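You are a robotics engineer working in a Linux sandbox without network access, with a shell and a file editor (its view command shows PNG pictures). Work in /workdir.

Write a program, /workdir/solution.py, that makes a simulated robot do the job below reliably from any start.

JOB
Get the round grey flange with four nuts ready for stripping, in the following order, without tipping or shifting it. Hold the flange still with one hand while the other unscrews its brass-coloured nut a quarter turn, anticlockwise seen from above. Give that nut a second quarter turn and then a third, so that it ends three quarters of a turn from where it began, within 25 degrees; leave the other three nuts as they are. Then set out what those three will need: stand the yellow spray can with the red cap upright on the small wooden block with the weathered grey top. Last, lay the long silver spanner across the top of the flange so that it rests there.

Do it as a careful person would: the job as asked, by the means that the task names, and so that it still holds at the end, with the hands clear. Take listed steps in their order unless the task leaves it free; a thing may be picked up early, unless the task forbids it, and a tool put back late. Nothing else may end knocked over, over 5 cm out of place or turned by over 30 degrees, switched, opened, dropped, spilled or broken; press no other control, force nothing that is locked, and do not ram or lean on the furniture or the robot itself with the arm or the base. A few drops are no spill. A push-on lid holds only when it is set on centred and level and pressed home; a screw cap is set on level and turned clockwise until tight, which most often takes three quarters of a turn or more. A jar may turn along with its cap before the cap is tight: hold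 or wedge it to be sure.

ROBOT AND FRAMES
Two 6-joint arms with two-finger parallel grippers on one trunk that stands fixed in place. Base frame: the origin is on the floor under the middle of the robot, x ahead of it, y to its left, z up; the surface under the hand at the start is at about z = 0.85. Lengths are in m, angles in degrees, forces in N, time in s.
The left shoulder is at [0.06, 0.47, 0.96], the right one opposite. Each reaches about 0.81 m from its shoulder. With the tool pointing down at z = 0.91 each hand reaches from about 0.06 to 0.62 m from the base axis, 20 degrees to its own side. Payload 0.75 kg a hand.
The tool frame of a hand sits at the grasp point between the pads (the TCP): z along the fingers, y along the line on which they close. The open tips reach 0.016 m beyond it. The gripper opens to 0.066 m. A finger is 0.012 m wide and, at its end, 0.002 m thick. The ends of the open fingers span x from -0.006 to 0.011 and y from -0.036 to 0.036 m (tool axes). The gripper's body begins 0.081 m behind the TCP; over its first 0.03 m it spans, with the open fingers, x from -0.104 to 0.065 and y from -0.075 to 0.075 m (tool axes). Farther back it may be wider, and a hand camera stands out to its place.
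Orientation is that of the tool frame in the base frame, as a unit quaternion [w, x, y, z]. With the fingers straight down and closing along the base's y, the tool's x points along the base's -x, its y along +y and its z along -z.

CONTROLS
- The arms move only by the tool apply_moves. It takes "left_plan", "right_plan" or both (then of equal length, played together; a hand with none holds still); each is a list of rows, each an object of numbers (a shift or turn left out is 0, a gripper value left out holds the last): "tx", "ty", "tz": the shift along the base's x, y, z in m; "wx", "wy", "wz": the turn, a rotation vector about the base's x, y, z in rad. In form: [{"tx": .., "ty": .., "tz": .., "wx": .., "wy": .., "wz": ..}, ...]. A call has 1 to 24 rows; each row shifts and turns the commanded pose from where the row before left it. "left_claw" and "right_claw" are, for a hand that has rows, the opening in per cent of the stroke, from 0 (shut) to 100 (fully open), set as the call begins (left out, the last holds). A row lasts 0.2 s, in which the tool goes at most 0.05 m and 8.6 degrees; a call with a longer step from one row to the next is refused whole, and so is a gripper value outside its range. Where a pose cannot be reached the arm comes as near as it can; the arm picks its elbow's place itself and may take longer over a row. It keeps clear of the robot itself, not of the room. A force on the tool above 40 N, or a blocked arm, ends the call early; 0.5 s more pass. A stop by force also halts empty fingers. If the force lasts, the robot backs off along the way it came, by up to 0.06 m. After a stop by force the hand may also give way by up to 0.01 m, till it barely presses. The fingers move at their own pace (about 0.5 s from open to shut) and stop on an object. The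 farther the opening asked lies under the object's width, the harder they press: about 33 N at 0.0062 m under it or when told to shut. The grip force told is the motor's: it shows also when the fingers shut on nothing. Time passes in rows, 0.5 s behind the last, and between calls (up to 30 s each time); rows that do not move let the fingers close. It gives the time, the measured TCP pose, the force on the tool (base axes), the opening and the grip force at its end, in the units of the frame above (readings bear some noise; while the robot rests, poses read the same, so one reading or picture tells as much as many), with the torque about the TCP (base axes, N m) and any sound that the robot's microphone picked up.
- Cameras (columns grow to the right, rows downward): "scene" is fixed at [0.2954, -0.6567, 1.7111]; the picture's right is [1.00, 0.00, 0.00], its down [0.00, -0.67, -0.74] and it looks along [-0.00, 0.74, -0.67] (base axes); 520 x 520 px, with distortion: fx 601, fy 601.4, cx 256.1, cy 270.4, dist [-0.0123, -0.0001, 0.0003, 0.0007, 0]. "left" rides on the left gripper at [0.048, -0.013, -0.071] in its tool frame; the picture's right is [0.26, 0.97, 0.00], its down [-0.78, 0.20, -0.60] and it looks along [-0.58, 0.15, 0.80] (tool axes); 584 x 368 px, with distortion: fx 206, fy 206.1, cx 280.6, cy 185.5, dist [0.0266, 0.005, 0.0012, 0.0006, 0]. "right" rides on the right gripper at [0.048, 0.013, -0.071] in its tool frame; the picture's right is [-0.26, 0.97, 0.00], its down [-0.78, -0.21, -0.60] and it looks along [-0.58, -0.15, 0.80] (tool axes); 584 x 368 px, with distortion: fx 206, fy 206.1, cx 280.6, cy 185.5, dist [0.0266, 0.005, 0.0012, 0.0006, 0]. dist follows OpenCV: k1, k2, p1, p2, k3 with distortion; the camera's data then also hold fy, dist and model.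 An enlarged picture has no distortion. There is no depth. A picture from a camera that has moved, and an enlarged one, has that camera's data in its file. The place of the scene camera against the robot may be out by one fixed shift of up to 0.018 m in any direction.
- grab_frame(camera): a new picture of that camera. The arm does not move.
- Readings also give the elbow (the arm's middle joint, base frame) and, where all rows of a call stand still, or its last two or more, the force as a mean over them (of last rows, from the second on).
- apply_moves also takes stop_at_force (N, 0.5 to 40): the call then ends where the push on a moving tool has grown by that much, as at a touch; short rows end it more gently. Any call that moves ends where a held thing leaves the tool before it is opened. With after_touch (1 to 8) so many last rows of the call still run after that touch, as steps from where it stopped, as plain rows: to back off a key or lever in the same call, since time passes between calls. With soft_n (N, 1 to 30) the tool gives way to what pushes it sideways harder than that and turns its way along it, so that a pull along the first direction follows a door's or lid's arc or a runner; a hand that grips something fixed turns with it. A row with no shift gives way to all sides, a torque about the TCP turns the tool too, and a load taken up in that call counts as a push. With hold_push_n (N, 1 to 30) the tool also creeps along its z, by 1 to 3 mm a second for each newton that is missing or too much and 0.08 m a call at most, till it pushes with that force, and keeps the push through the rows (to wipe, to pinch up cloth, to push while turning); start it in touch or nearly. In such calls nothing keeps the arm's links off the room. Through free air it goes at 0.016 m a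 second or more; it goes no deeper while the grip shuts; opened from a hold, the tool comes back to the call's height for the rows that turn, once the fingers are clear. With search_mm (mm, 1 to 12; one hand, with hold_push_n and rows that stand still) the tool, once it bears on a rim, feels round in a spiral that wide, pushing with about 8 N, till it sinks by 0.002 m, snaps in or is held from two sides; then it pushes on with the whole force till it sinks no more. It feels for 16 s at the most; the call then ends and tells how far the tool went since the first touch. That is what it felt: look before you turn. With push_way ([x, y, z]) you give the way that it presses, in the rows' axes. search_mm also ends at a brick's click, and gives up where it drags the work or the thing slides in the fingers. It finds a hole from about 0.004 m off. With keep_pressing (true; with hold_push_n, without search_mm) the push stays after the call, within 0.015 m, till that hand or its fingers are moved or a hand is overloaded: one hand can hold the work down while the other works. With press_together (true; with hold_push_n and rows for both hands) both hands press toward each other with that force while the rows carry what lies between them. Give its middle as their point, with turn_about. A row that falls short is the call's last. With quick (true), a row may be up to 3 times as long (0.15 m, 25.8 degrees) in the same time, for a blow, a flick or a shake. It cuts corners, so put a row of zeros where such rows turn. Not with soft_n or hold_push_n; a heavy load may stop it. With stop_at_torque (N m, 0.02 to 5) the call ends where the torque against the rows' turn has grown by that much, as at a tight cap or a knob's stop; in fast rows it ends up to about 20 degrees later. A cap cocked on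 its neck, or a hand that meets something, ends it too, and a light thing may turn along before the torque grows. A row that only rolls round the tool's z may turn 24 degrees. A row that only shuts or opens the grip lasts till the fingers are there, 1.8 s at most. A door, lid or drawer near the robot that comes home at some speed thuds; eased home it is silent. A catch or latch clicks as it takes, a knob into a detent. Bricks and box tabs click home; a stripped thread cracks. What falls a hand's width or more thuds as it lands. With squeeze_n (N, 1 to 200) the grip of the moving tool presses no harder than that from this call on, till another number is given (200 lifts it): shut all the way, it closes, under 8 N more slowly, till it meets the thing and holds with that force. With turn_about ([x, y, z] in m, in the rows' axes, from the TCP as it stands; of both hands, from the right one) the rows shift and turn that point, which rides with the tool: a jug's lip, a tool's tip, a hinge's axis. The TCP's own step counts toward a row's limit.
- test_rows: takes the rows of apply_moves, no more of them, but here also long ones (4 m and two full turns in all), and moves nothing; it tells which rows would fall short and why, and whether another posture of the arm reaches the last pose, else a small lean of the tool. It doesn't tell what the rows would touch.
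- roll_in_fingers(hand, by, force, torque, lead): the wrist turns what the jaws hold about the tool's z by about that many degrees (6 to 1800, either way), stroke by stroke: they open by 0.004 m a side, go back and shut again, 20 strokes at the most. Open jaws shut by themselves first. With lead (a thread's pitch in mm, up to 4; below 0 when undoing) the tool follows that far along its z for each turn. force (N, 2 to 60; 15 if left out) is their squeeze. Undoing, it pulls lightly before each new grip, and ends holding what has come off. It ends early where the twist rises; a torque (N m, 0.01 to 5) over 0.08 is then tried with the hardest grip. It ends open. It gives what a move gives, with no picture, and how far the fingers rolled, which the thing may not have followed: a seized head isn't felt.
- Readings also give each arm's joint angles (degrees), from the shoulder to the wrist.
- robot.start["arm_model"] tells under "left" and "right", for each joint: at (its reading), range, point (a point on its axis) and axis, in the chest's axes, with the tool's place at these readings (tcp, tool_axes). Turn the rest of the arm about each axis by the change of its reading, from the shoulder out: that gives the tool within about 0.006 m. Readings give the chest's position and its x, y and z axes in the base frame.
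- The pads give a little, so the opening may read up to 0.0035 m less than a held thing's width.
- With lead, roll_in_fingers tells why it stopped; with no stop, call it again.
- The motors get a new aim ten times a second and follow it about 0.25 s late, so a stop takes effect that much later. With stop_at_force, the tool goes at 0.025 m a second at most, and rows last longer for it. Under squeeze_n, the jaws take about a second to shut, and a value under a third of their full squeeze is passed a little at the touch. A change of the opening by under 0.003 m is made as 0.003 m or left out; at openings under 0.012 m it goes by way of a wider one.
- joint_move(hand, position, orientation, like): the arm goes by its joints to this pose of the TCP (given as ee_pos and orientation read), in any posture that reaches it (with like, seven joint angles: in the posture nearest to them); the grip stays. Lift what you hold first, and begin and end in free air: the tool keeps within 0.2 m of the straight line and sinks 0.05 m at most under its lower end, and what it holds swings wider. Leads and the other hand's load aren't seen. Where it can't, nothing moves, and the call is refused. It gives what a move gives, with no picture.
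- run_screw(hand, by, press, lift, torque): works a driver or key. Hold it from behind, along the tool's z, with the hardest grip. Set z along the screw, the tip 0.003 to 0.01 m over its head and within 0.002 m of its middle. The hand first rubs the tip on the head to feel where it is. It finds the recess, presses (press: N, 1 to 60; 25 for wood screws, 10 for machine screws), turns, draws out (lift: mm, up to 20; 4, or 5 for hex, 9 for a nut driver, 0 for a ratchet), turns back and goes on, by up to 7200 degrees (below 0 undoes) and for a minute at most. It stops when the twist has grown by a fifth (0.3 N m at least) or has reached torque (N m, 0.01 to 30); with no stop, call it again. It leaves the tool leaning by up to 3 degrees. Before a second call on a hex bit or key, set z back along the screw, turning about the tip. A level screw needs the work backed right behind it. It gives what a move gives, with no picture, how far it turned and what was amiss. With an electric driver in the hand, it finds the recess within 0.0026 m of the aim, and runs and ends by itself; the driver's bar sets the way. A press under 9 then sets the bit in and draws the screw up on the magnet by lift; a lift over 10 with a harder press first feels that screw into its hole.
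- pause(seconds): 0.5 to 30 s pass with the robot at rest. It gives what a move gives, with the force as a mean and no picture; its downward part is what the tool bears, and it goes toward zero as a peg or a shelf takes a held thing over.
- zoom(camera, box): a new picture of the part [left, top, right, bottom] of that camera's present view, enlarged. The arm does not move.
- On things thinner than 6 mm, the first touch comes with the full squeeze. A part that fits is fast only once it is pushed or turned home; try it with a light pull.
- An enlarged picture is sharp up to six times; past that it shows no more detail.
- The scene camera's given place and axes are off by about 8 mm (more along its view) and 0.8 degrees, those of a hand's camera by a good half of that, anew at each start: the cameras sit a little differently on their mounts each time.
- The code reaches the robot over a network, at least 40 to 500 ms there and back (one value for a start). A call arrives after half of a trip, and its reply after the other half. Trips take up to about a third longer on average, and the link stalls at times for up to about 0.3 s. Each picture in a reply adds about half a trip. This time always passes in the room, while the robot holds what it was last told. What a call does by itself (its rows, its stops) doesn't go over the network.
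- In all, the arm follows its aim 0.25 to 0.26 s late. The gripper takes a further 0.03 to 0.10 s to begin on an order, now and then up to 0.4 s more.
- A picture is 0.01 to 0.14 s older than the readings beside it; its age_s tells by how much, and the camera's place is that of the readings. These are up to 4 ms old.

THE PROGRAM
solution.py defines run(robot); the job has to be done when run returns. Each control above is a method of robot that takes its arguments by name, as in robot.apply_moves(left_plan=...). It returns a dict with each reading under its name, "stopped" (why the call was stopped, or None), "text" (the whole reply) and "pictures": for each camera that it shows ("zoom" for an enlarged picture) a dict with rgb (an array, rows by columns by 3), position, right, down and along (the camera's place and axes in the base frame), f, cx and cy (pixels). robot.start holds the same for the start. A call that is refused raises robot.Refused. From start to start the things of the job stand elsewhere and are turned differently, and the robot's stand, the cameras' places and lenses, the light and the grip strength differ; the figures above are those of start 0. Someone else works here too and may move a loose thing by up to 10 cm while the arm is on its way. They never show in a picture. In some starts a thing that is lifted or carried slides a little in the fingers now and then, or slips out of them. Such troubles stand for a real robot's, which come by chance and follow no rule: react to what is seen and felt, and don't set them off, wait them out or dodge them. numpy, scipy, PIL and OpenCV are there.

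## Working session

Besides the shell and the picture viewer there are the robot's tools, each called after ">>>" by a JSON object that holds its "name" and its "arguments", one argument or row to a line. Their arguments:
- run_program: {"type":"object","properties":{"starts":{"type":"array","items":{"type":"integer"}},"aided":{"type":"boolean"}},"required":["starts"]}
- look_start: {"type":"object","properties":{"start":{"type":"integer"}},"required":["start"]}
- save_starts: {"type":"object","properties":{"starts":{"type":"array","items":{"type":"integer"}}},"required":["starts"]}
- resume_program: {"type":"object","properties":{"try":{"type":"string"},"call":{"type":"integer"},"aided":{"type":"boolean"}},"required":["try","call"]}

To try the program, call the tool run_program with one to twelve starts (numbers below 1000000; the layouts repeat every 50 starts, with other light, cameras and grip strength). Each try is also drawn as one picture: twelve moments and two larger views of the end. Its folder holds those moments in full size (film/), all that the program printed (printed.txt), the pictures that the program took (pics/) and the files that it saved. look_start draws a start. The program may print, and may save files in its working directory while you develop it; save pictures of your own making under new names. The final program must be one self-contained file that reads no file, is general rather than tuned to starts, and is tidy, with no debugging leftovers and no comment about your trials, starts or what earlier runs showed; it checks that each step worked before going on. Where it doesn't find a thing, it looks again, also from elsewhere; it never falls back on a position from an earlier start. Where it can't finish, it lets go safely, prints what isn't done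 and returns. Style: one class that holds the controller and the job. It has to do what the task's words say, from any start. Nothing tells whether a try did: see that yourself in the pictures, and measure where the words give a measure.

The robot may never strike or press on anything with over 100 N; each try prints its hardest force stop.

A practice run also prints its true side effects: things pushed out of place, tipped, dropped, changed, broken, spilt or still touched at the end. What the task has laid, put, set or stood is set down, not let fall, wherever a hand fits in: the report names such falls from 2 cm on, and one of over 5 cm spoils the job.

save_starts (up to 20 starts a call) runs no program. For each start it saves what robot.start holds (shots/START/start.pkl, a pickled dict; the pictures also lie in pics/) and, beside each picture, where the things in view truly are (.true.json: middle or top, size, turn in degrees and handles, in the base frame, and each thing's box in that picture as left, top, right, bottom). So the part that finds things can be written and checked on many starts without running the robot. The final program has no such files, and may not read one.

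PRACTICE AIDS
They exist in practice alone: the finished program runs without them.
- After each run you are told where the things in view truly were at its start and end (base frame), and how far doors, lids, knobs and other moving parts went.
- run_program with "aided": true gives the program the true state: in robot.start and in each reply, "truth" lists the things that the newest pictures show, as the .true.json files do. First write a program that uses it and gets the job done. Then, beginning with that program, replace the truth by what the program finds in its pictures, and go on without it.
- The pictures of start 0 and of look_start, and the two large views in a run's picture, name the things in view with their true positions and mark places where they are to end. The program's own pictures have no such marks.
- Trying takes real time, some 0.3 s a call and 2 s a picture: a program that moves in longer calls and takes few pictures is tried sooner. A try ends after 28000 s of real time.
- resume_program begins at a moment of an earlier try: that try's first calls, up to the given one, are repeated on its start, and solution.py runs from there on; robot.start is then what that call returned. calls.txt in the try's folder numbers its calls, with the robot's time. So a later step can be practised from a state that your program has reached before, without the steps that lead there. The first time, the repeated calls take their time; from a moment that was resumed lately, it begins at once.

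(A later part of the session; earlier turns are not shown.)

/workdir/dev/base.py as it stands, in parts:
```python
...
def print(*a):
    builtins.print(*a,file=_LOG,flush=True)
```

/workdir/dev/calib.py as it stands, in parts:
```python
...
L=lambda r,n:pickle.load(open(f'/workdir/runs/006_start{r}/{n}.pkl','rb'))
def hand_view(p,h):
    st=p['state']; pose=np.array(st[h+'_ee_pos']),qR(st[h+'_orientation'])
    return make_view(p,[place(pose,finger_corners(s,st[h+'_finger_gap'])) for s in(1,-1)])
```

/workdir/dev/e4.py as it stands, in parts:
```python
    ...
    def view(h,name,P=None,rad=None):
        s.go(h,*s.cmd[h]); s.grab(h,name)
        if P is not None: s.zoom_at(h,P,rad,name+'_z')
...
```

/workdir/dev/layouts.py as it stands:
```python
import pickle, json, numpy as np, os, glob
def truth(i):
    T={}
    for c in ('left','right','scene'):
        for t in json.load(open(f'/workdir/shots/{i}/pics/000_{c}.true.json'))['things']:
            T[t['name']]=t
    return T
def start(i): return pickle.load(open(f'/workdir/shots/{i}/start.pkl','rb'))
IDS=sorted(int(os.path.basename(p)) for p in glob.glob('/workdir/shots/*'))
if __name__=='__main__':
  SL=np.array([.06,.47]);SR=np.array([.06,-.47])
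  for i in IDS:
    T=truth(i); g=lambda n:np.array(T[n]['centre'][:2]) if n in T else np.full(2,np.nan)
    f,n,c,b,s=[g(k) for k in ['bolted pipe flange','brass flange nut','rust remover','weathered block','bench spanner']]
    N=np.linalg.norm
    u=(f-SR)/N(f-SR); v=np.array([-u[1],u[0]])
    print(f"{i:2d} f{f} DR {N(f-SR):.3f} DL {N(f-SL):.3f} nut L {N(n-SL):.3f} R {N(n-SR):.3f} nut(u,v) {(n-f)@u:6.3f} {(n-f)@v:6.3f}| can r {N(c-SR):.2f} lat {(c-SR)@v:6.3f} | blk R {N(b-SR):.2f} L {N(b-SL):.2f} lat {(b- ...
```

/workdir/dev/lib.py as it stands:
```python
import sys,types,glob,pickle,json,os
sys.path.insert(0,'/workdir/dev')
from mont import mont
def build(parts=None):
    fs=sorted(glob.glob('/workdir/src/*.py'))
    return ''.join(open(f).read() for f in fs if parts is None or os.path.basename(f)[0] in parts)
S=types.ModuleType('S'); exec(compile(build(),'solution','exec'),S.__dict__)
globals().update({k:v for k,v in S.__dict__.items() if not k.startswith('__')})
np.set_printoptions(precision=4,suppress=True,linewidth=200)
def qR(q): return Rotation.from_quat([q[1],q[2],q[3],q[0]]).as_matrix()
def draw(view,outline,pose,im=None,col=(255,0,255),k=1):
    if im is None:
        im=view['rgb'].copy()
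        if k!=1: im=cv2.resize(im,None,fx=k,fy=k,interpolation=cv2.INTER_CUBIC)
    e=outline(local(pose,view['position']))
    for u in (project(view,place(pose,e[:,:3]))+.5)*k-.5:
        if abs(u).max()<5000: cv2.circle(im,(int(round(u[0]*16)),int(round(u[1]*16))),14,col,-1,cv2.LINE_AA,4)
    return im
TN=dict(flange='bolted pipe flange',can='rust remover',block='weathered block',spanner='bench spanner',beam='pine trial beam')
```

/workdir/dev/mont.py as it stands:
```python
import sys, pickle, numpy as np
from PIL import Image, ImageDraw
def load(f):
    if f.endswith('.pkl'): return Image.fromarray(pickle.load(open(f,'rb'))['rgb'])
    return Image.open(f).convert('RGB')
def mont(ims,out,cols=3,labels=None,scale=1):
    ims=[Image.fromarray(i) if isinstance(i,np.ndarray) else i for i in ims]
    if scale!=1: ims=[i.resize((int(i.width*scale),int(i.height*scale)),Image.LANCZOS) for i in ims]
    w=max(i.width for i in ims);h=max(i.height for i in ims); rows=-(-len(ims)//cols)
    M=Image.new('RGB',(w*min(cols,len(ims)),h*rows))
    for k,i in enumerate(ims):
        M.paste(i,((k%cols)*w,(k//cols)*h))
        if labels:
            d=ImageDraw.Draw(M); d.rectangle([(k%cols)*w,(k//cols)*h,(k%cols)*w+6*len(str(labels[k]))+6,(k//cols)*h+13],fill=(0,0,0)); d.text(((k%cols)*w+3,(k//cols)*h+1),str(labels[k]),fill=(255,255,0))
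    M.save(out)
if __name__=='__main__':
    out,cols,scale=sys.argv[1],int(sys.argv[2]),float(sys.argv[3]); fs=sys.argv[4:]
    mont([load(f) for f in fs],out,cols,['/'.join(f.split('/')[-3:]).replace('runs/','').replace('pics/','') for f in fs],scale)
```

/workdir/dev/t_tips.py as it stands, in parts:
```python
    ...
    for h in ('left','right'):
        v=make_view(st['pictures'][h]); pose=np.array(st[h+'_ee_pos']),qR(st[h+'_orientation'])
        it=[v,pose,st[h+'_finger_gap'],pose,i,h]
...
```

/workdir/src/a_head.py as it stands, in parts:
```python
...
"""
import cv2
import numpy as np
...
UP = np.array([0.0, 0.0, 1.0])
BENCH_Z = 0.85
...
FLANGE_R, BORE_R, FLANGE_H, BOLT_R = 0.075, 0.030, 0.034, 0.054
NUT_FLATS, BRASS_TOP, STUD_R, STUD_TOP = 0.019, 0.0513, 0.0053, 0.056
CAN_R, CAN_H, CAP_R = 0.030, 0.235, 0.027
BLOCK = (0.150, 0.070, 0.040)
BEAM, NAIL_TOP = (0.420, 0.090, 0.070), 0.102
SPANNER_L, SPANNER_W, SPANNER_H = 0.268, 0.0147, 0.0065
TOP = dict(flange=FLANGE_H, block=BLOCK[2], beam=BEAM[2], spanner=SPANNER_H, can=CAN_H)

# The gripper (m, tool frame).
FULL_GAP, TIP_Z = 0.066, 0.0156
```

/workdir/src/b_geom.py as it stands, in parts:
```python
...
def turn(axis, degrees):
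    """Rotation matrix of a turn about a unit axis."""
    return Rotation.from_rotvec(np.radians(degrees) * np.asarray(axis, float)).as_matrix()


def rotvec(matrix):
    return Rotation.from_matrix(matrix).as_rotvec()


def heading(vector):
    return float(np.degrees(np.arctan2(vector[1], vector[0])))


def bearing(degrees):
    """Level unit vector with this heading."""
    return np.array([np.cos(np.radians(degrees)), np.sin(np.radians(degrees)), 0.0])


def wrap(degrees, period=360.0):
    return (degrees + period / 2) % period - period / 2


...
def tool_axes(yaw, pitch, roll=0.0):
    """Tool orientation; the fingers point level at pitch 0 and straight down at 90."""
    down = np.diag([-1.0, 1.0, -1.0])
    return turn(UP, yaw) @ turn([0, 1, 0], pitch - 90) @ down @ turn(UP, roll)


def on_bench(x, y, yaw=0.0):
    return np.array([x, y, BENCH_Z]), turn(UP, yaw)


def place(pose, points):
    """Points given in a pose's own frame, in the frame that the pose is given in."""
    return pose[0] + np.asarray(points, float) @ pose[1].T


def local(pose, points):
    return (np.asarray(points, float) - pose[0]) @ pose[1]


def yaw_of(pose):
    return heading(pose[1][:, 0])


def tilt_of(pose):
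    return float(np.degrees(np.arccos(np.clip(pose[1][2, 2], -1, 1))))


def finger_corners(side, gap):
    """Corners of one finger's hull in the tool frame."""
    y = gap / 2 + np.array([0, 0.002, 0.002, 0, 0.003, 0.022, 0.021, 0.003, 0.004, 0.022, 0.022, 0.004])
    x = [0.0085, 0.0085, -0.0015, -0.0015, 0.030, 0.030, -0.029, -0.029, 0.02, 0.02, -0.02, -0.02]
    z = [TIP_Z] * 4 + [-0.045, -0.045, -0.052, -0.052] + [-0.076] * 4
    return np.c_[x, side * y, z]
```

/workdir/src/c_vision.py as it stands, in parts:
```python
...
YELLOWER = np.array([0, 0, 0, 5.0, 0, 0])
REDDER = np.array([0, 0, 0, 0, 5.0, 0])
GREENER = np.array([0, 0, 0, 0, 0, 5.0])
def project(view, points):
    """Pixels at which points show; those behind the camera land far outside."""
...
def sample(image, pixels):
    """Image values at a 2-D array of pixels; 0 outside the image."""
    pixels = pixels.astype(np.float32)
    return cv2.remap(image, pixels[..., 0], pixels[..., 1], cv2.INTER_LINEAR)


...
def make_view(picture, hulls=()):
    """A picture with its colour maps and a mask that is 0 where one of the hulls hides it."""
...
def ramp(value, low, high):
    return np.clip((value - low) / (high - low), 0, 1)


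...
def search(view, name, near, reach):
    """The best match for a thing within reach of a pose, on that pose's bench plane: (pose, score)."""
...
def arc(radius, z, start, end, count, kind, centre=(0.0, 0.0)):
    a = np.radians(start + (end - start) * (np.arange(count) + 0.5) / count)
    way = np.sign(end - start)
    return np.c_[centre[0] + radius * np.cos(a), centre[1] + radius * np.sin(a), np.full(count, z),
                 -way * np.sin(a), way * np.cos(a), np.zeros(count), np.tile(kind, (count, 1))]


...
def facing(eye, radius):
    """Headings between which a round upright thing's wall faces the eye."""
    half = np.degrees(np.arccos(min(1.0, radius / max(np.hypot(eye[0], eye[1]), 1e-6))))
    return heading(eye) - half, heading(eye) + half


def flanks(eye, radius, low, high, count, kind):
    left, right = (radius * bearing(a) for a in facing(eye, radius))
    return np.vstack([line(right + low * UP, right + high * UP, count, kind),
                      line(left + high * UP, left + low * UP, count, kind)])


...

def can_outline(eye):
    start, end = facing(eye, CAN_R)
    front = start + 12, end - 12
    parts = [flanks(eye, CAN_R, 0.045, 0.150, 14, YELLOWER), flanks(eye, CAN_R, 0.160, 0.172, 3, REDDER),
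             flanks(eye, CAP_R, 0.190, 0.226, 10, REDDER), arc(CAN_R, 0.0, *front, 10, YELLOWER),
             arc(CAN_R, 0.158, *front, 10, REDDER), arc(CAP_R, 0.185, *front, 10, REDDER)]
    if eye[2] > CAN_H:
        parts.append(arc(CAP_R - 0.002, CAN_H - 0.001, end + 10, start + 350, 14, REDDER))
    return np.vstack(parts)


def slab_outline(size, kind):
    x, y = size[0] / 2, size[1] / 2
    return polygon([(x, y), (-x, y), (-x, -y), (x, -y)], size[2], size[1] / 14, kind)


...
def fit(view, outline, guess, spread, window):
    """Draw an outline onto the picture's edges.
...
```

```bash
cd /workdir && python3 - <<'E'
s=open('src/c_vision.py').read()
a=s.index('def can_outline'); b=s.index('def slab_outline')
s=s[:a]+'''def can_outline(eye):
    """The can's flanks, its foot, the edges of its two red bands and its cap."""
    start, end = facing(eye, CAN_R)
    front = start + 15, end - 15
    parts = [flanks(eye, CAN_R, 0.055, 0.160, 14, YELLOWER), flanks(eye, CAP_R, 0.192, 0.222, 10, REDDER)]
    parts += [arc(radius, z, *front, 10, kind) for radius, z, kind in [
        (CAN_R, 0.0, YELLOWER), (CAN_R, 0.0248, REDDER), (CAN_R, 0.0498, GREENER),
        (CAN_R, 0.1682, REDDER), (CAN_R, 0.1806, GREENER), (CAP_R, 0.1868, REDDER)]]
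    if eye[2] > CAN_H:
        parts.append(arc(0.0244, CAN_H, end + 35, start + 325, 14, REDDER))
    return np.vstack(parts)


'''+s[b:]
open('src/c_vision.py','w').write(s)
s=open('src/a_head.py').read()
s=s.replace('CAN_R, CAN_H, CAP_R = 0.030, 0.235, 0.027','CAN_R, CAN_H, CAP_R = 0.0312, 0.235, 0.0278')
s=s.replace('''# The gripper (m, tool frame).
FULL_GAP, TIP_Z = 0.066, 0.0156
''','''# The robot (m).
HANDS = ("left", "right")
SHOULDER = dict(left=np.array([0.06, 0.47, 0.96]), right=np.array([0.06, -0.47, 0.96]))
UPPER_ARM, FOREARM, WRIST_TO_TCP = 0.3059, 0.300, 0.1997
FULL_GAP, TIP_Z = 0.066, 0.0156
''')
open('src/a_head.py','w').write(s)
s=open('src/b_geom.py').read()
a=s.index('def finger_corners')
s=s[:a]+'''def compose(outer, inner):
    return place(outer, inner[0]), outer[1] @ inner[1]


def relative(frame, pose):
    return local(frame, pose[0]), frame[1].T @ pose[1]


def shifted(pose, by):
    return pose[0] + by, pose[1]
'''
open('src/b_geom.py','w').write(s)
E
cat > src/d_body.py <<'E'


# ------------------------------------------------- the robot's body in the room

def finger_corners(side, gap):
    """Corners of one finger's hull in the tool frame: four at the tip, the middle and the root."""
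    y = gap / 2 + np.array([0, 0.003, 0.003, 0, 0.003, 0.022, 0.021, 0.003, 0.004, 0.022, 0.022, 0.004])
    x = [0.0085, 0.0085, -0.0015, -0.0015, 0.030, 0.030, -0.029, -0.029, 0.02, 0.02, -0.02, -0.02]
    z = [TIP_Z] * 4 + [-0.045, -0.045, -0.052, -0.052] + [-0.076] * 4
    return np.c_[x, side * y, z]


def finger_points(gap):
    hulls = [finger_corners(side, gap) for side in (1, -1)]
    return np.vstack([c[:4] + t * (c[4:8] - c[:4]) for c in hulls for t in np.linspace(0, 1, 6)] + [c[8:] for c in hulls])


# Rail, housing, hand camera, camera block and wrist: low and high corners in the tool frame.
BODY_BOXES = np.array([[(-0.020, -0.075, -0.100), (0.020, 0.075, -0.076)],
                       [(-0.036, -0.040, -0.135), (0.036, 0.040, -0.076)],
                       [(0.036, -0.028, -0.096), (0.068, 0.028, -0.068)],
                       [(-0.123, -0.025, -0.136), (-0.036, 0.025, -0.091)],
                       [(-0.034, -0.034, -0.230), (0.034, 0.034, -0.135)]])


def box_surface(low, high, spacing=0.02):
    axes = [np.linspace(a, b, int((b - a) / spacing) + 2) for a, b in zip(low, high)]
    grid = np.stack(np.meshgrid(*axes), -1).reshape(-1, 3)
    return grid[(np.isclose(grid, low) | np.isclose(grid, high)).any(axis=1)]


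BODY_POINTS = np.vstack([box_surface(*box) for box in BODY_BOXES])


def box_distance(points, low, high):
    beyond = np.maximum(low - points, points - high)
    return np.linalg.norm(np.maximum(beyond, 0), axis=-1) + np.minimum(beyond.max(axis=-1), 0)


def post_distance(points, radius, height):
    radial, above = np.hypot(points[..., 0], points[..., 1]) - radius, points[..., 2] - height
    return np.hypot(np.maximum(radial, 0), np.maximum(above, 0)) + np.minimum(np.maximum(radial, above), 0)


def hand_distance(points, gap):
    """Distance to a hand from points given in its tool frame."""
    tips, roots = np.array([0.014, gap / 2 + 0.010, TIP_Z]), np.array([0.030, gap / 2 + 0.022, -0.010])
    fingers = [((*-tips[:2], -0.010), tips), ((*-roots[:2], -0.076), roots)]
    return np.min([box_distance(points, *box) for box in [*fingers, *BODY_BOXES]], axis=0)


def thing_distance(name, pose, points):
    """Distance from points in the room to one thing, or to the flange's nuts."""
    p = local(pose, points)
    if name == "nuts":
        return np.min([post_distance(p - BOLT_R * bearing(a), 0.012, STUD_TOP) for a in (0, 90, 180, 270)], axis=0)
    if name in ("flange", "can"):
        return post_distance(p, FLANGE_R if name == "flange" else CAN_R, TOP[name])
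    sizes = dict(block=[BLOCK], beam=[BEAM, (BEAM[0] - 0.04, 0.015, NAIL_TOP)], spanner=[(SPANNER_L, 0.04, SPANNER_H)])
    return np.min([box_distance(p, (-x / 2, -y / 2, -1), (x / 2, y / 2, z)) for x, y, z in sizes[name]], axis=0)


def room_clearance(layout, points, but=()):
    """The least distance from points to the things of a layout."""
    return min([thing_distance(name, pose, points).min() for name, pose in layout.items() if name not in but] + [1.0])


def arm_shape(hand, pose):
    """Elbow and wrist of the arm at a tool pose, and how far the pose lies within its reach."""
    shoulder = SHOULDER[hand]
    wrist = pose[0] - WRIST_TO_TCP * pose[1][:, 2]
    span = np.linalg.norm(wrist - shoulder)
    bend = np.arccos(np.clip((UPPER_ARM ** 2 + span ** 2 - FOREARM ** 2) / (2 * UPPER_ARM * span), -1, 1))
    droop = np.arccos((wrist - shoulder)[2] / span) - bend
    elbow = shoulder + UPPER_ARM * (np.sin(droop) * bearing(heading(wrist - shoulder)) + np.cos(droop) * UP)
    wrist_bend = np.arccos(np.clip(pose[1][:, 2] @ (wrist - elbow) / np.linalg.norm(wrist - elbow), -1, 1))
    slack = min(UPPER_ARM + FOREARM - span, span - 0.17, 0.1 * (np.radians(81.3) - droop), 0.1 * (np.radians(126) - wrist_bend))
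    return elbow, wrist, slack


def arm_clearance(layout, hand, pose, but=()):
    """The least distance from the forearm and elbow to the things of a layout."""
    elbow, wrist, _ = arm_shape(hand, pose)
    forearm = np.linspace(elbow, wrist, 12)
    return min(room_clearance(layout, forearm, but) - 0.035, room_clearance(layout, elbow[None], but) - 0.055)


def hand_clearance(layout, hand, pose, gap, but=()):
    """The least distance from a hand and its arm to the things of a layout."""
    points = place(pose, np.vstack([finger_points(gap), BODY_POINTS]))
    return min(room_clearance(layout, points, but), arm_clearance(layout, hand, pose, but))


def lack(clearance, wanted):
    """A cost that is 0 from the wanted clearance on and 1 where none is left."""
    return np.maximum(1 - np.asarray(clearance) / wanted, 0) ** 2
E
cat > src/e_plan.py <<'E'


# ------------------------------------------------------- planning the two hands

NUT_GAP, STROKE_ROOM = 0.031, 75.0


def nut_pose(flange, yaw):
    """The left hand round the brass nut, upright or leaning as little as its reach asks."""
    nut = place(flange, [BOLT_R, 0, FLANGE_H + 0.011])
    sideways = np.cross(UP, bearing(heading(SHOULDER["left"] - nut)))
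    for lean in range(31):
        axes = turn(sideways, lean) @ tool_axes(yaw, 90)
        pose = nut - axes @ [0.0015, 0, TIP_Z - 0.005], axes
        if arm_shape("left", pose)[2] > 0.012:
            break
    return pose


def press_pose(spot, yaw, pitch, roll):
    """The shut right hand with the lowest corner of its fingertips on a spot."""
    axes = tool_axes(yaw, pitch, roll)
    tips = np.vstack([finger_corners(side, 0.0)[:4] for side in (1, -1)]) @ axes.T
    return spot - [*tips.mean(axis=0)[:2], tips[:, 2].min()], axes


def plan_hold(layout):
    """Where the right hand presses on the flange and from which yaw on the left can turn the nut.

    Returns the cost, the right hand's pose in the flange's frame and the left hand's first yaw.
    """
    flange = layout["flange"]
    fingers = finger_points(0.0)
    options = []
    for angle, radius, slant, pitch in product(range(45, 360, 90), (0.046, 0.066), range(-45, 46, 15), range(14, 71, 7)):
        spot = place(flange, radius * bearing(angle) + FLANGE_H * UP)
        for roll in range(-90, 91, 30):
            pose = press_pose(spot, heading(spot - SHOULDER["right"]) + slant, pitch, roll)
            slack = arm_shape("right", pose)[2]
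            if slack < 0:
                break
            body = place(pose, BODY_POINTS)
            below = min(body[:, 2].min() - BENCH_Z, thing_distance("flange", flange, body).min())
            cost = (lack(slack, 0.02) + 3 * lack(below, 0.025)
                    + 2 * lack(thing_distance("nuts", flange, np.vstack([body, place(pose, fingers)])).min(), 0.012)
                    + 4 * lack(thing_distance("flange", flange, place(pose, fingers)).min() + 0.01, 0.01)
                    + 3 * lack(hand_clearance(layout, "right", pose, 0.0, but=["flange"]), 0.03)
                    + 0.08 * (roll / 90) ** 2 + 0.08 * (slant / 45) ** 2 + 0.1 * ((50 - pitch) / 35) ** 2)
            options.append((cost, pose))
    options = sorted(options, key=lambda option: option[0])[:150]
    if not options:
        return np.inf, None, None
    right = np.array([place(pose, np.vstack([fingers, BODY_POINTS])) for _, pose in options])
    yaws = heading(flange[0] - SHOULDER["left"]) + np.arange(-150, 151, 15)
    clearance = []
    for pose in (nut_pose(flange, yaw) for yaw in yaws):
        others = hand_clearance(layout, "left", pose, NUT_GAP, but=["flange"])
        clearance.append(np.minimum(hand_distance(local(pose, right), NUT_GAP).min(axis=1), others))
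    count = int(STROKE_ROOM / 15) + 1
    swept = np.array([np.min(clearance[k:k + count], axis=0) for k in range(len(yaws) - count + 1)])
    total = 3 * lack(swept, 0.04) - 0.2 * swept + [cost for cost, _ in options]
    window, best = np.unravel_index(total.argmin(), total.shape)
    return float(total[window, best]), relative(flange, options[best][1]), float(yaws[window])
E
sed -i 's/^import cv2$/from itertools import product\n\nimport cv2/' src/a_head.py
cat > dev/t_plan.py <<'E'
from lib import *
from layouts import truth,start,IDS
import time
def true_layout(i):
    T=truth(i); lay={}
    for n in TN:
        if TN[n] in T: t=T[TN[n]]; lay[n]=on_bench(*t['centre'][:2],t['yaw']+(135 if n=='flange' else 0))
    if 'beam' not in lay:
        for k,d in (('outer nail',-.16),('second brass screw',.08),('first brass screw',.16)):
            if k in T: lay['beam']=on_bench(T[k]['centre'][0],T[k]['centre'][1]+d,90); break
        else:
            v=make_view(start(i)['pictures']['scene']); r=search(v,'beam',on_bench(.55,-.15),.2); b=r[0][0]
            f=search(v,'flange',lay['flange'],.08)[0][0]; b=b-f+lay['flange'][0]
            lay['beam']=on_bench(round((b[0]-.54)/.05)*.05+.54,round((b[1]+.19)/.05)*.05-.19,90)
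    return lay
def report(lay,res):
    cost,rel,yaw=res; f=lay['flange']; P=compose(f,rel); z=P[1][:,2]; tip=place(P,[0,0,TIP_Z]); lt=local(f,tip)
    pts=place(P,np.vstack([finger_points(0),BODY_POINTS]))
    cl={n:thing_distance(n,lay[n],pts).min() for n in ('beam','block','can')}
    hh=min(hand_distance(local(nut_pose(f,y),pts),NUT_GAP).min() for y in yaw+np.arange(0,76,15))
    pitch=np.degrees(np.arcsin(-z[2])); roll=np.degrees(rotvec(tool_axes(heading(z),pitch).T@P[1]))[2]
    return (f"cost {cost:5.2f} spot {heading(lt):4.0f} r {np.hypot(*lt[:2]):.3f} slant {heading(z)-heading(tip-SHOULDER['right']):3.0f} pitch {pitch:2.0f} roll {roll:3.0f} slack {arm_shape('right',P)[2]*1000:3.0f} "
      f"beam {cl['beam']*1000:3.0f} blk {cl['block']*1000:3.0f} arm-can {arm_clearance({'can':lay['can']},'right',P)*1000:3.0f} nuts {thing_distance('nuts',f,pts).min()*1000:2.0f} hands {hh*1000:3.0f} | yaw {yaw:4.0f} lean {180-tilt_of(nut_pose(f,yaw)):2.0f}")
if __name__=='__main__':
    LAY={i:true_layout(i) for i in IDS}; pickle.dump(LAY,open('/workdir/dev/lay.pkl','wb'))
    for i in IDS:
        lay=LAY[i]; t0=time.time(); res=plan_hold(lay); dt=time.time()-t0
        print(f'{i:2d}',report(lay,res),f'{dt:.1f}s')
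        if res[0]>.25: print('   no can',report(lay,plan_hold({k:v for k,v in lay.items() if k!='can'})))
E
cd dev && time python3 t_plan.py
```

```text
 0 cost  6.86 spot -138 r 0.066 slant  15 pitch 35 roll -90 slack  23 beam -14 blk  31 arm-can -15 nuts 30 hands  63 | yaw   14 lean 15 0.9s
   no can cost  1.59 spot -132 r 0.067 slant -15 pitch 35 roll  60 slack  23 beam   9 blk  13 arm-can -60 nuts 27 hands  60 | yaw   -1 lean 15
 1 cost  0.12 spot  134 r 0.065 slant   0 pitch 28 roll   0 slack  19 beam  37 blk  75 arm-can 111 nuts 24 hands  66 | yaw  -16 lean  0 1.0s
 2 cost -0.00 spot -136 r 0.064 slant  -0 pitch 49 roll -30 slack  42 beam  42 blk  53 arm-can  56 nuts 29 hands  54 | yaw    8 lean  0 1.5s
 3 cost  0.02 spot -136 r 0.064 slant -15 pitch 35 roll   0 slack  34 beam  97 blk  34 arm-can  93 nuts 28 hands  42 | yaw -111 lean  0 1.3s
 4 cost  1.58 spot  -45 r 0.064 slant -45 pitch 28 roll   0 slack  19 beam 109 blk  90 arm-can 213 nuts 31 hands  13 | yaw  -52 lean  0 1.4s
   no can cost  1.58 spot  -45 r 0.064 slant -45 pitch 28 roll   0 slack  19 beam 109 blk  90 arm-can 213 nuts 31 hands  13 | yaw  -52 lean  0
 5 cost  0.02 spot -136 r 0.064 slant -15 pitch 35 roll  -0 slack  26 beam  50 blk  90 arm-can  71 nuts 31 hands  54 | yaw  -32 lean  5 1.0s
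 6 cost  7.07 spot   47 r 0.067 slant -30 pitch 35 roll  30 slack  25 beam  19 blk   6 arm-can  61 nuts 15 hands -12 | yaw  -34 lean  0 1.1s
   no can cost  7.07 spot   47 r 0.067 slant -30 pitch 35 roll  30 slack  25 beam  19 blk   6 arm-can  61 nuts 15 hands -12 | yaw  -34 lean  0
 7 cost  3.76 spot  -46 r 0.065 slant -30 pitch 28 roll  -0 slack  23 beam  51 blk  53 arm-can 149 nuts 31 hands  -4 | yaw   -5 lean  7 1.2s
   no can cost  3.76 spot  -46 r 0.065 slant -30 pitch 28 roll  -0 slack  23 beam  51 blk  53 arm-can 149 nuts 31 hands  -4 | yaw   -5 lean  7
 8 cost  0.00 spot -134 r 0.064 slant -15 pitch 42 roll   0 slack  26 beam  42 blk  36 arm-can  55 nuts 30 hands  55 | yaw   12 lean  0 1.1s
 9 cost  1.78 spot  137 r 0.064 slant  -0 pitch 56 roll  -0 slack  81 beam  81 blk  30 arm-can  28 nuts 27 hands   9 | yaw    7 lean  0 3.3s
   no can cost  1.14 spot  136 r 0.064 slant  15 pitch 56 roll   0 slack  80 beam  63 blk  30 arm-can   7 nuts 28 hands  15 | yaw   22 lean  0
10 cost  2.30 spot  -45 r 0.064 slant -30 pitch 28 roll   0 slack  18 beam  47 blk  24 arm-can 164 nuts 31 hands   7 | yaw  -32 lean  7 1.2s
   no can cost  2.30 spot  -45 r 0.064 slant -30 pitch 28 roll   0 slack  18 beam  47 blk  24 arm-can 164 nuts 31 hands   7 | yaw  -32 lean  7Traceback (most recent call last):
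  File "/workdir/dev/t_plan.py", line 28, in <module>
    print(f'{i:2d}',report(lay,res),f'{dt:.1f}s')
                    ~~~~~~^^^^^^^^^
  File "/workdir/dev/t_plan.py", line 17, in report
    cost,rel,yaw=res; f=lay['flange']; P=compose(f,rel); z=P[1][:,2]; tip=place(P,[0,0,TIP_Z]); lt=local(f,tip)
                                         ~~~~~~~^^^^^^^
  File "solution", line 96, in compose
TypeError: 'NoneType' object is not subscriptable

real	0m25.045s
user	0m24.557s
sys	0m0.629s
```

```bash
cd /workdir && cat >> src/c_vision.py <<'E'


def face_brass(view, flange):
    """The flange's pose turned so that its x axis points at the brass nut, and how clear that is.

    Anticlockwise from the brass nut come the bright, the black and the rusty one.
    """
    yaws = np.arange(0, 360, 2)
    ring = [0.0075 * bearing(a) + z * UP for a in range(0, 360, 30) for z in (FLANGE_H + 0.008, FLANGE_H + 0.013)]
    pixels = project(view, place(flange, [BOLT_R * bearing(yaw) + np.array(ring) for yaw in yaws]))
    maps, clear = sample(view["maps"], pixels), sample(view["clear"], pixels) > 0.99
    face = project(view, place(flange, [[r * bearing(yaw) + FLANGE_H * UP for yaw in yaws] for r in (0.036, 0.070)]))
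    grey = np.median(sample(view["maps"], face)[sample(view["clear"], face) >= sample(view["clear"], face).max()], axis=0)
    light, blue, red = maps[..., 0] / grey[0], maps[..., 1] - grey[1], maps[..., 2] - grey[2]
    looks = [2 * ramp(blue, -0.15, -0.45) * ramp(red / np.minimum(blue, -0.01), -0.42, -0.3),
             ramp(light, 1.05, 1.5) * ramp(blue, -0.2, -0.12),
             ramp(light, 0.85, 0.5) * ramp(blue, -0.2, -0.12),
             1.5 * ramp(red, 0.08, 0.22) * ramp(red / np.minimum(blue, -0.01), -0.35, -0.47)]
    score = sum(np.roll((look * clear).mean(axis=1), -45 * k) for k, look in enumerate(looks))
    score = gaussian_filter1d(score, 1.5, mode="wrap")
    best = score.argmax()
    rival = score[np.abs(wrap(yaws - yaws[best])) > 30].max()
    return (flange[0], flange[1] @ turn(UP, yaws[best])), float(score[best] - rival)


def fit_nut(view, flange):
    """The brass nut's pose, with a corner on its x axis, and how well that fits."""
    guesses = [compose(flange, ([BOLT_R, 0, 0], turn(UP, yaw))) for yaw in range(0, 60, 15)]
    fits = [fit(view, nut_outline, guess, [0.002, 0.002, 0.0005, 0.01, 0.01, 10], 0.002) for guess in guesses]
    pose, support, visible = max(fits, key=lambda result: result[1])
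    return pose, support * min(1.0, visible / 0.5)
E
cat > dev/t_nut.py <<'E'
from calib import *
items=[]; ims=[]
for r in (8,10,11,17):
    T=L(r,'truth'); t=T[TN['flange']]
    for n in ('s_flange','l_f0','l_f1','l_f1_z','l_f2','l_f2_z','r_f0','r_f1'):
        try: p=L(r,n)
        except Exception: continue
        h='left' if n[0]=='l' else 'right'
        v=make_view(p) if n[0]=='s' else hand_view(p,h); g=on_bench(*t['centre'][:2],0)
        if n[-1]!='z':
            g0,_=search(v,'flange',g,.05)
            f,sup,vis=fit(v,flange_outline,g0,[.02,.02,.02,4,4,.01] if n[0]!='s' else [.02,.02,.02,.8,.8,.01],.008)
            f,clear=face_brass(v,f)
        nut,ns=fit_nut(v,f); rel=relative(f,nut)
        print(r,n,'yaw err',round(wrap(yaw_of(f)-t['yaw']-135),1),'clear',round(clear,2),'nut',(rel[0]*1000).round(1),'hex',round(wrap(yaw_of(rel)-heading(rel[0]),60),1),round(ns,2))
        if n[-1]=='z': items.append([v,nut]); ims.append(draw(v,nut_outline,nut))
mont(ims,'/workdir/dev/m.png',4,scale=.7)
E
cd dev && python3 t_nut.py
```

```text
8 s_flange yaw err -0.0 clear 3.15 nut [54.1 -0.1  0. ] hex 14.4 1.0
8 l_f0 yaw err -4.1 clear 1.87 nut [54.5 -0.8  0.1] hex -14.2 0.72
8 l_f1 yaw err -4.1 clear 1.68 nut [53.8  0.5  0.1] hex 10.3 1.0
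8 l_f1_z yaw err -4.1 clear 1.68 nut [54.9  0.4  0.2] hex 14.2 1.0
8 l_f2 yaw err -4.1 clear 1.79 nut [53.8  0.3  0.1] hex 9.0 0.92
8 l_f2_z yaw err -4.1 clear 1.79 nut [55.9 -0.7  0.2] hex 15.9 0.98
10 s_flange yaw err -0.0 clear 3.18 nut [54.5 -0.4  0. ] hex 14.6 1.0
10 l_f0 yaw err 2.0 clear 2.66 nut [54.1 -0.4  0. ] hex 15.3 0.89
10 l_f1 yaw err 2.0 clear 2.1 nut [54.2 -0.8  0.1] hex 13.7 1.0
10 l_f1_z yaw err 2.0 clear 2.1 nut [54.  -0.6  0.3] hex 14.5 1.0
10 l_f2 yaw err 2.0 clear 1.85 nut [54.2 -1.   0.1] hex 16.2 1.0
10 l_f2_z yaw err 2.0 clear 1.85 nut [54.  -0.8  0.3] hex 14.5 1.0
10 r_f0 yaw err -0.0 clear 2.68 nut [53.6  0.1  0. ] hex 15.0 0.68
10 r_f1 yaw err -0.0 clear 2.68 nut [53.7 -0.4 -0. ] hex 10.0 0.66
11 s_flange yaw err -2.0 clear 2.92 nut [54.2  1.9  0.2] hex 16.1 0.85
11 l_f0 yaw err -0.0 clear 2.9 nut [54.4 -0.3  0.1] hex 25.8 1.0
11 l_f1 yaw err -2.0 clear 1.55 nut [54.3  2.2  0.1] hex 14.2 0.95
11 l_f1_z yaw err -2.0 clear 1.55 nut [54.4  2.3  0.2] hex 15.4 0.91
11 l_f2 yaw err -2.0 clear 1.52 nut [54.4  2.2  0.2] hex 12.5 0.94
11 l_f2_z yaw err -2.0 clear 1.52 nut [54.3  2.4  0.3] hex 15.4 0.91
11 r_f0 yaw err 0.0 clear 2.9 nut [52.6  2.1 -0.1] hex 10.7 0.43
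11 r_f1 yaw err 0.0 clear 2.22 nut [53.9  1.   0. ] hex -0.2 0.62
17 s_flange yaw err 1.0 clear 3.17 nut [54.  -1.1  0.1] hex 16.1 1.0
17 l_f0 yaw err -1.0 clear 2.61 nut [54.3 -0.9  0. ] hex 15.0 0.97
17 l_f1 yaw err -3.0 clear 1.3 nut [54.3 -0.1  0.1] hex 15.1 1.0
17 l_f1_z yaw err -3.0 clear 1.3 nut [54.3  0.5  0.3] hex 15.2 1.0
17 l_f2 yaw err -3.0 clear 1.18 nut [54.3  0.3  0.1] hex 15.2 0.9
17 l_f2_z yaw err -3.0 clear 1.18 nut [54.1 -0.1  0.3] hex 15.1 0.94
17 r_f0 yaw err 1.0 clear 2.65 nut [53.5  0.3  0. ] hex 18.6 0.67
17 r_f1 yaw err 1.0 clear 2.98 nut [53.8  0.   0. ] hex 15.1 0.79
```

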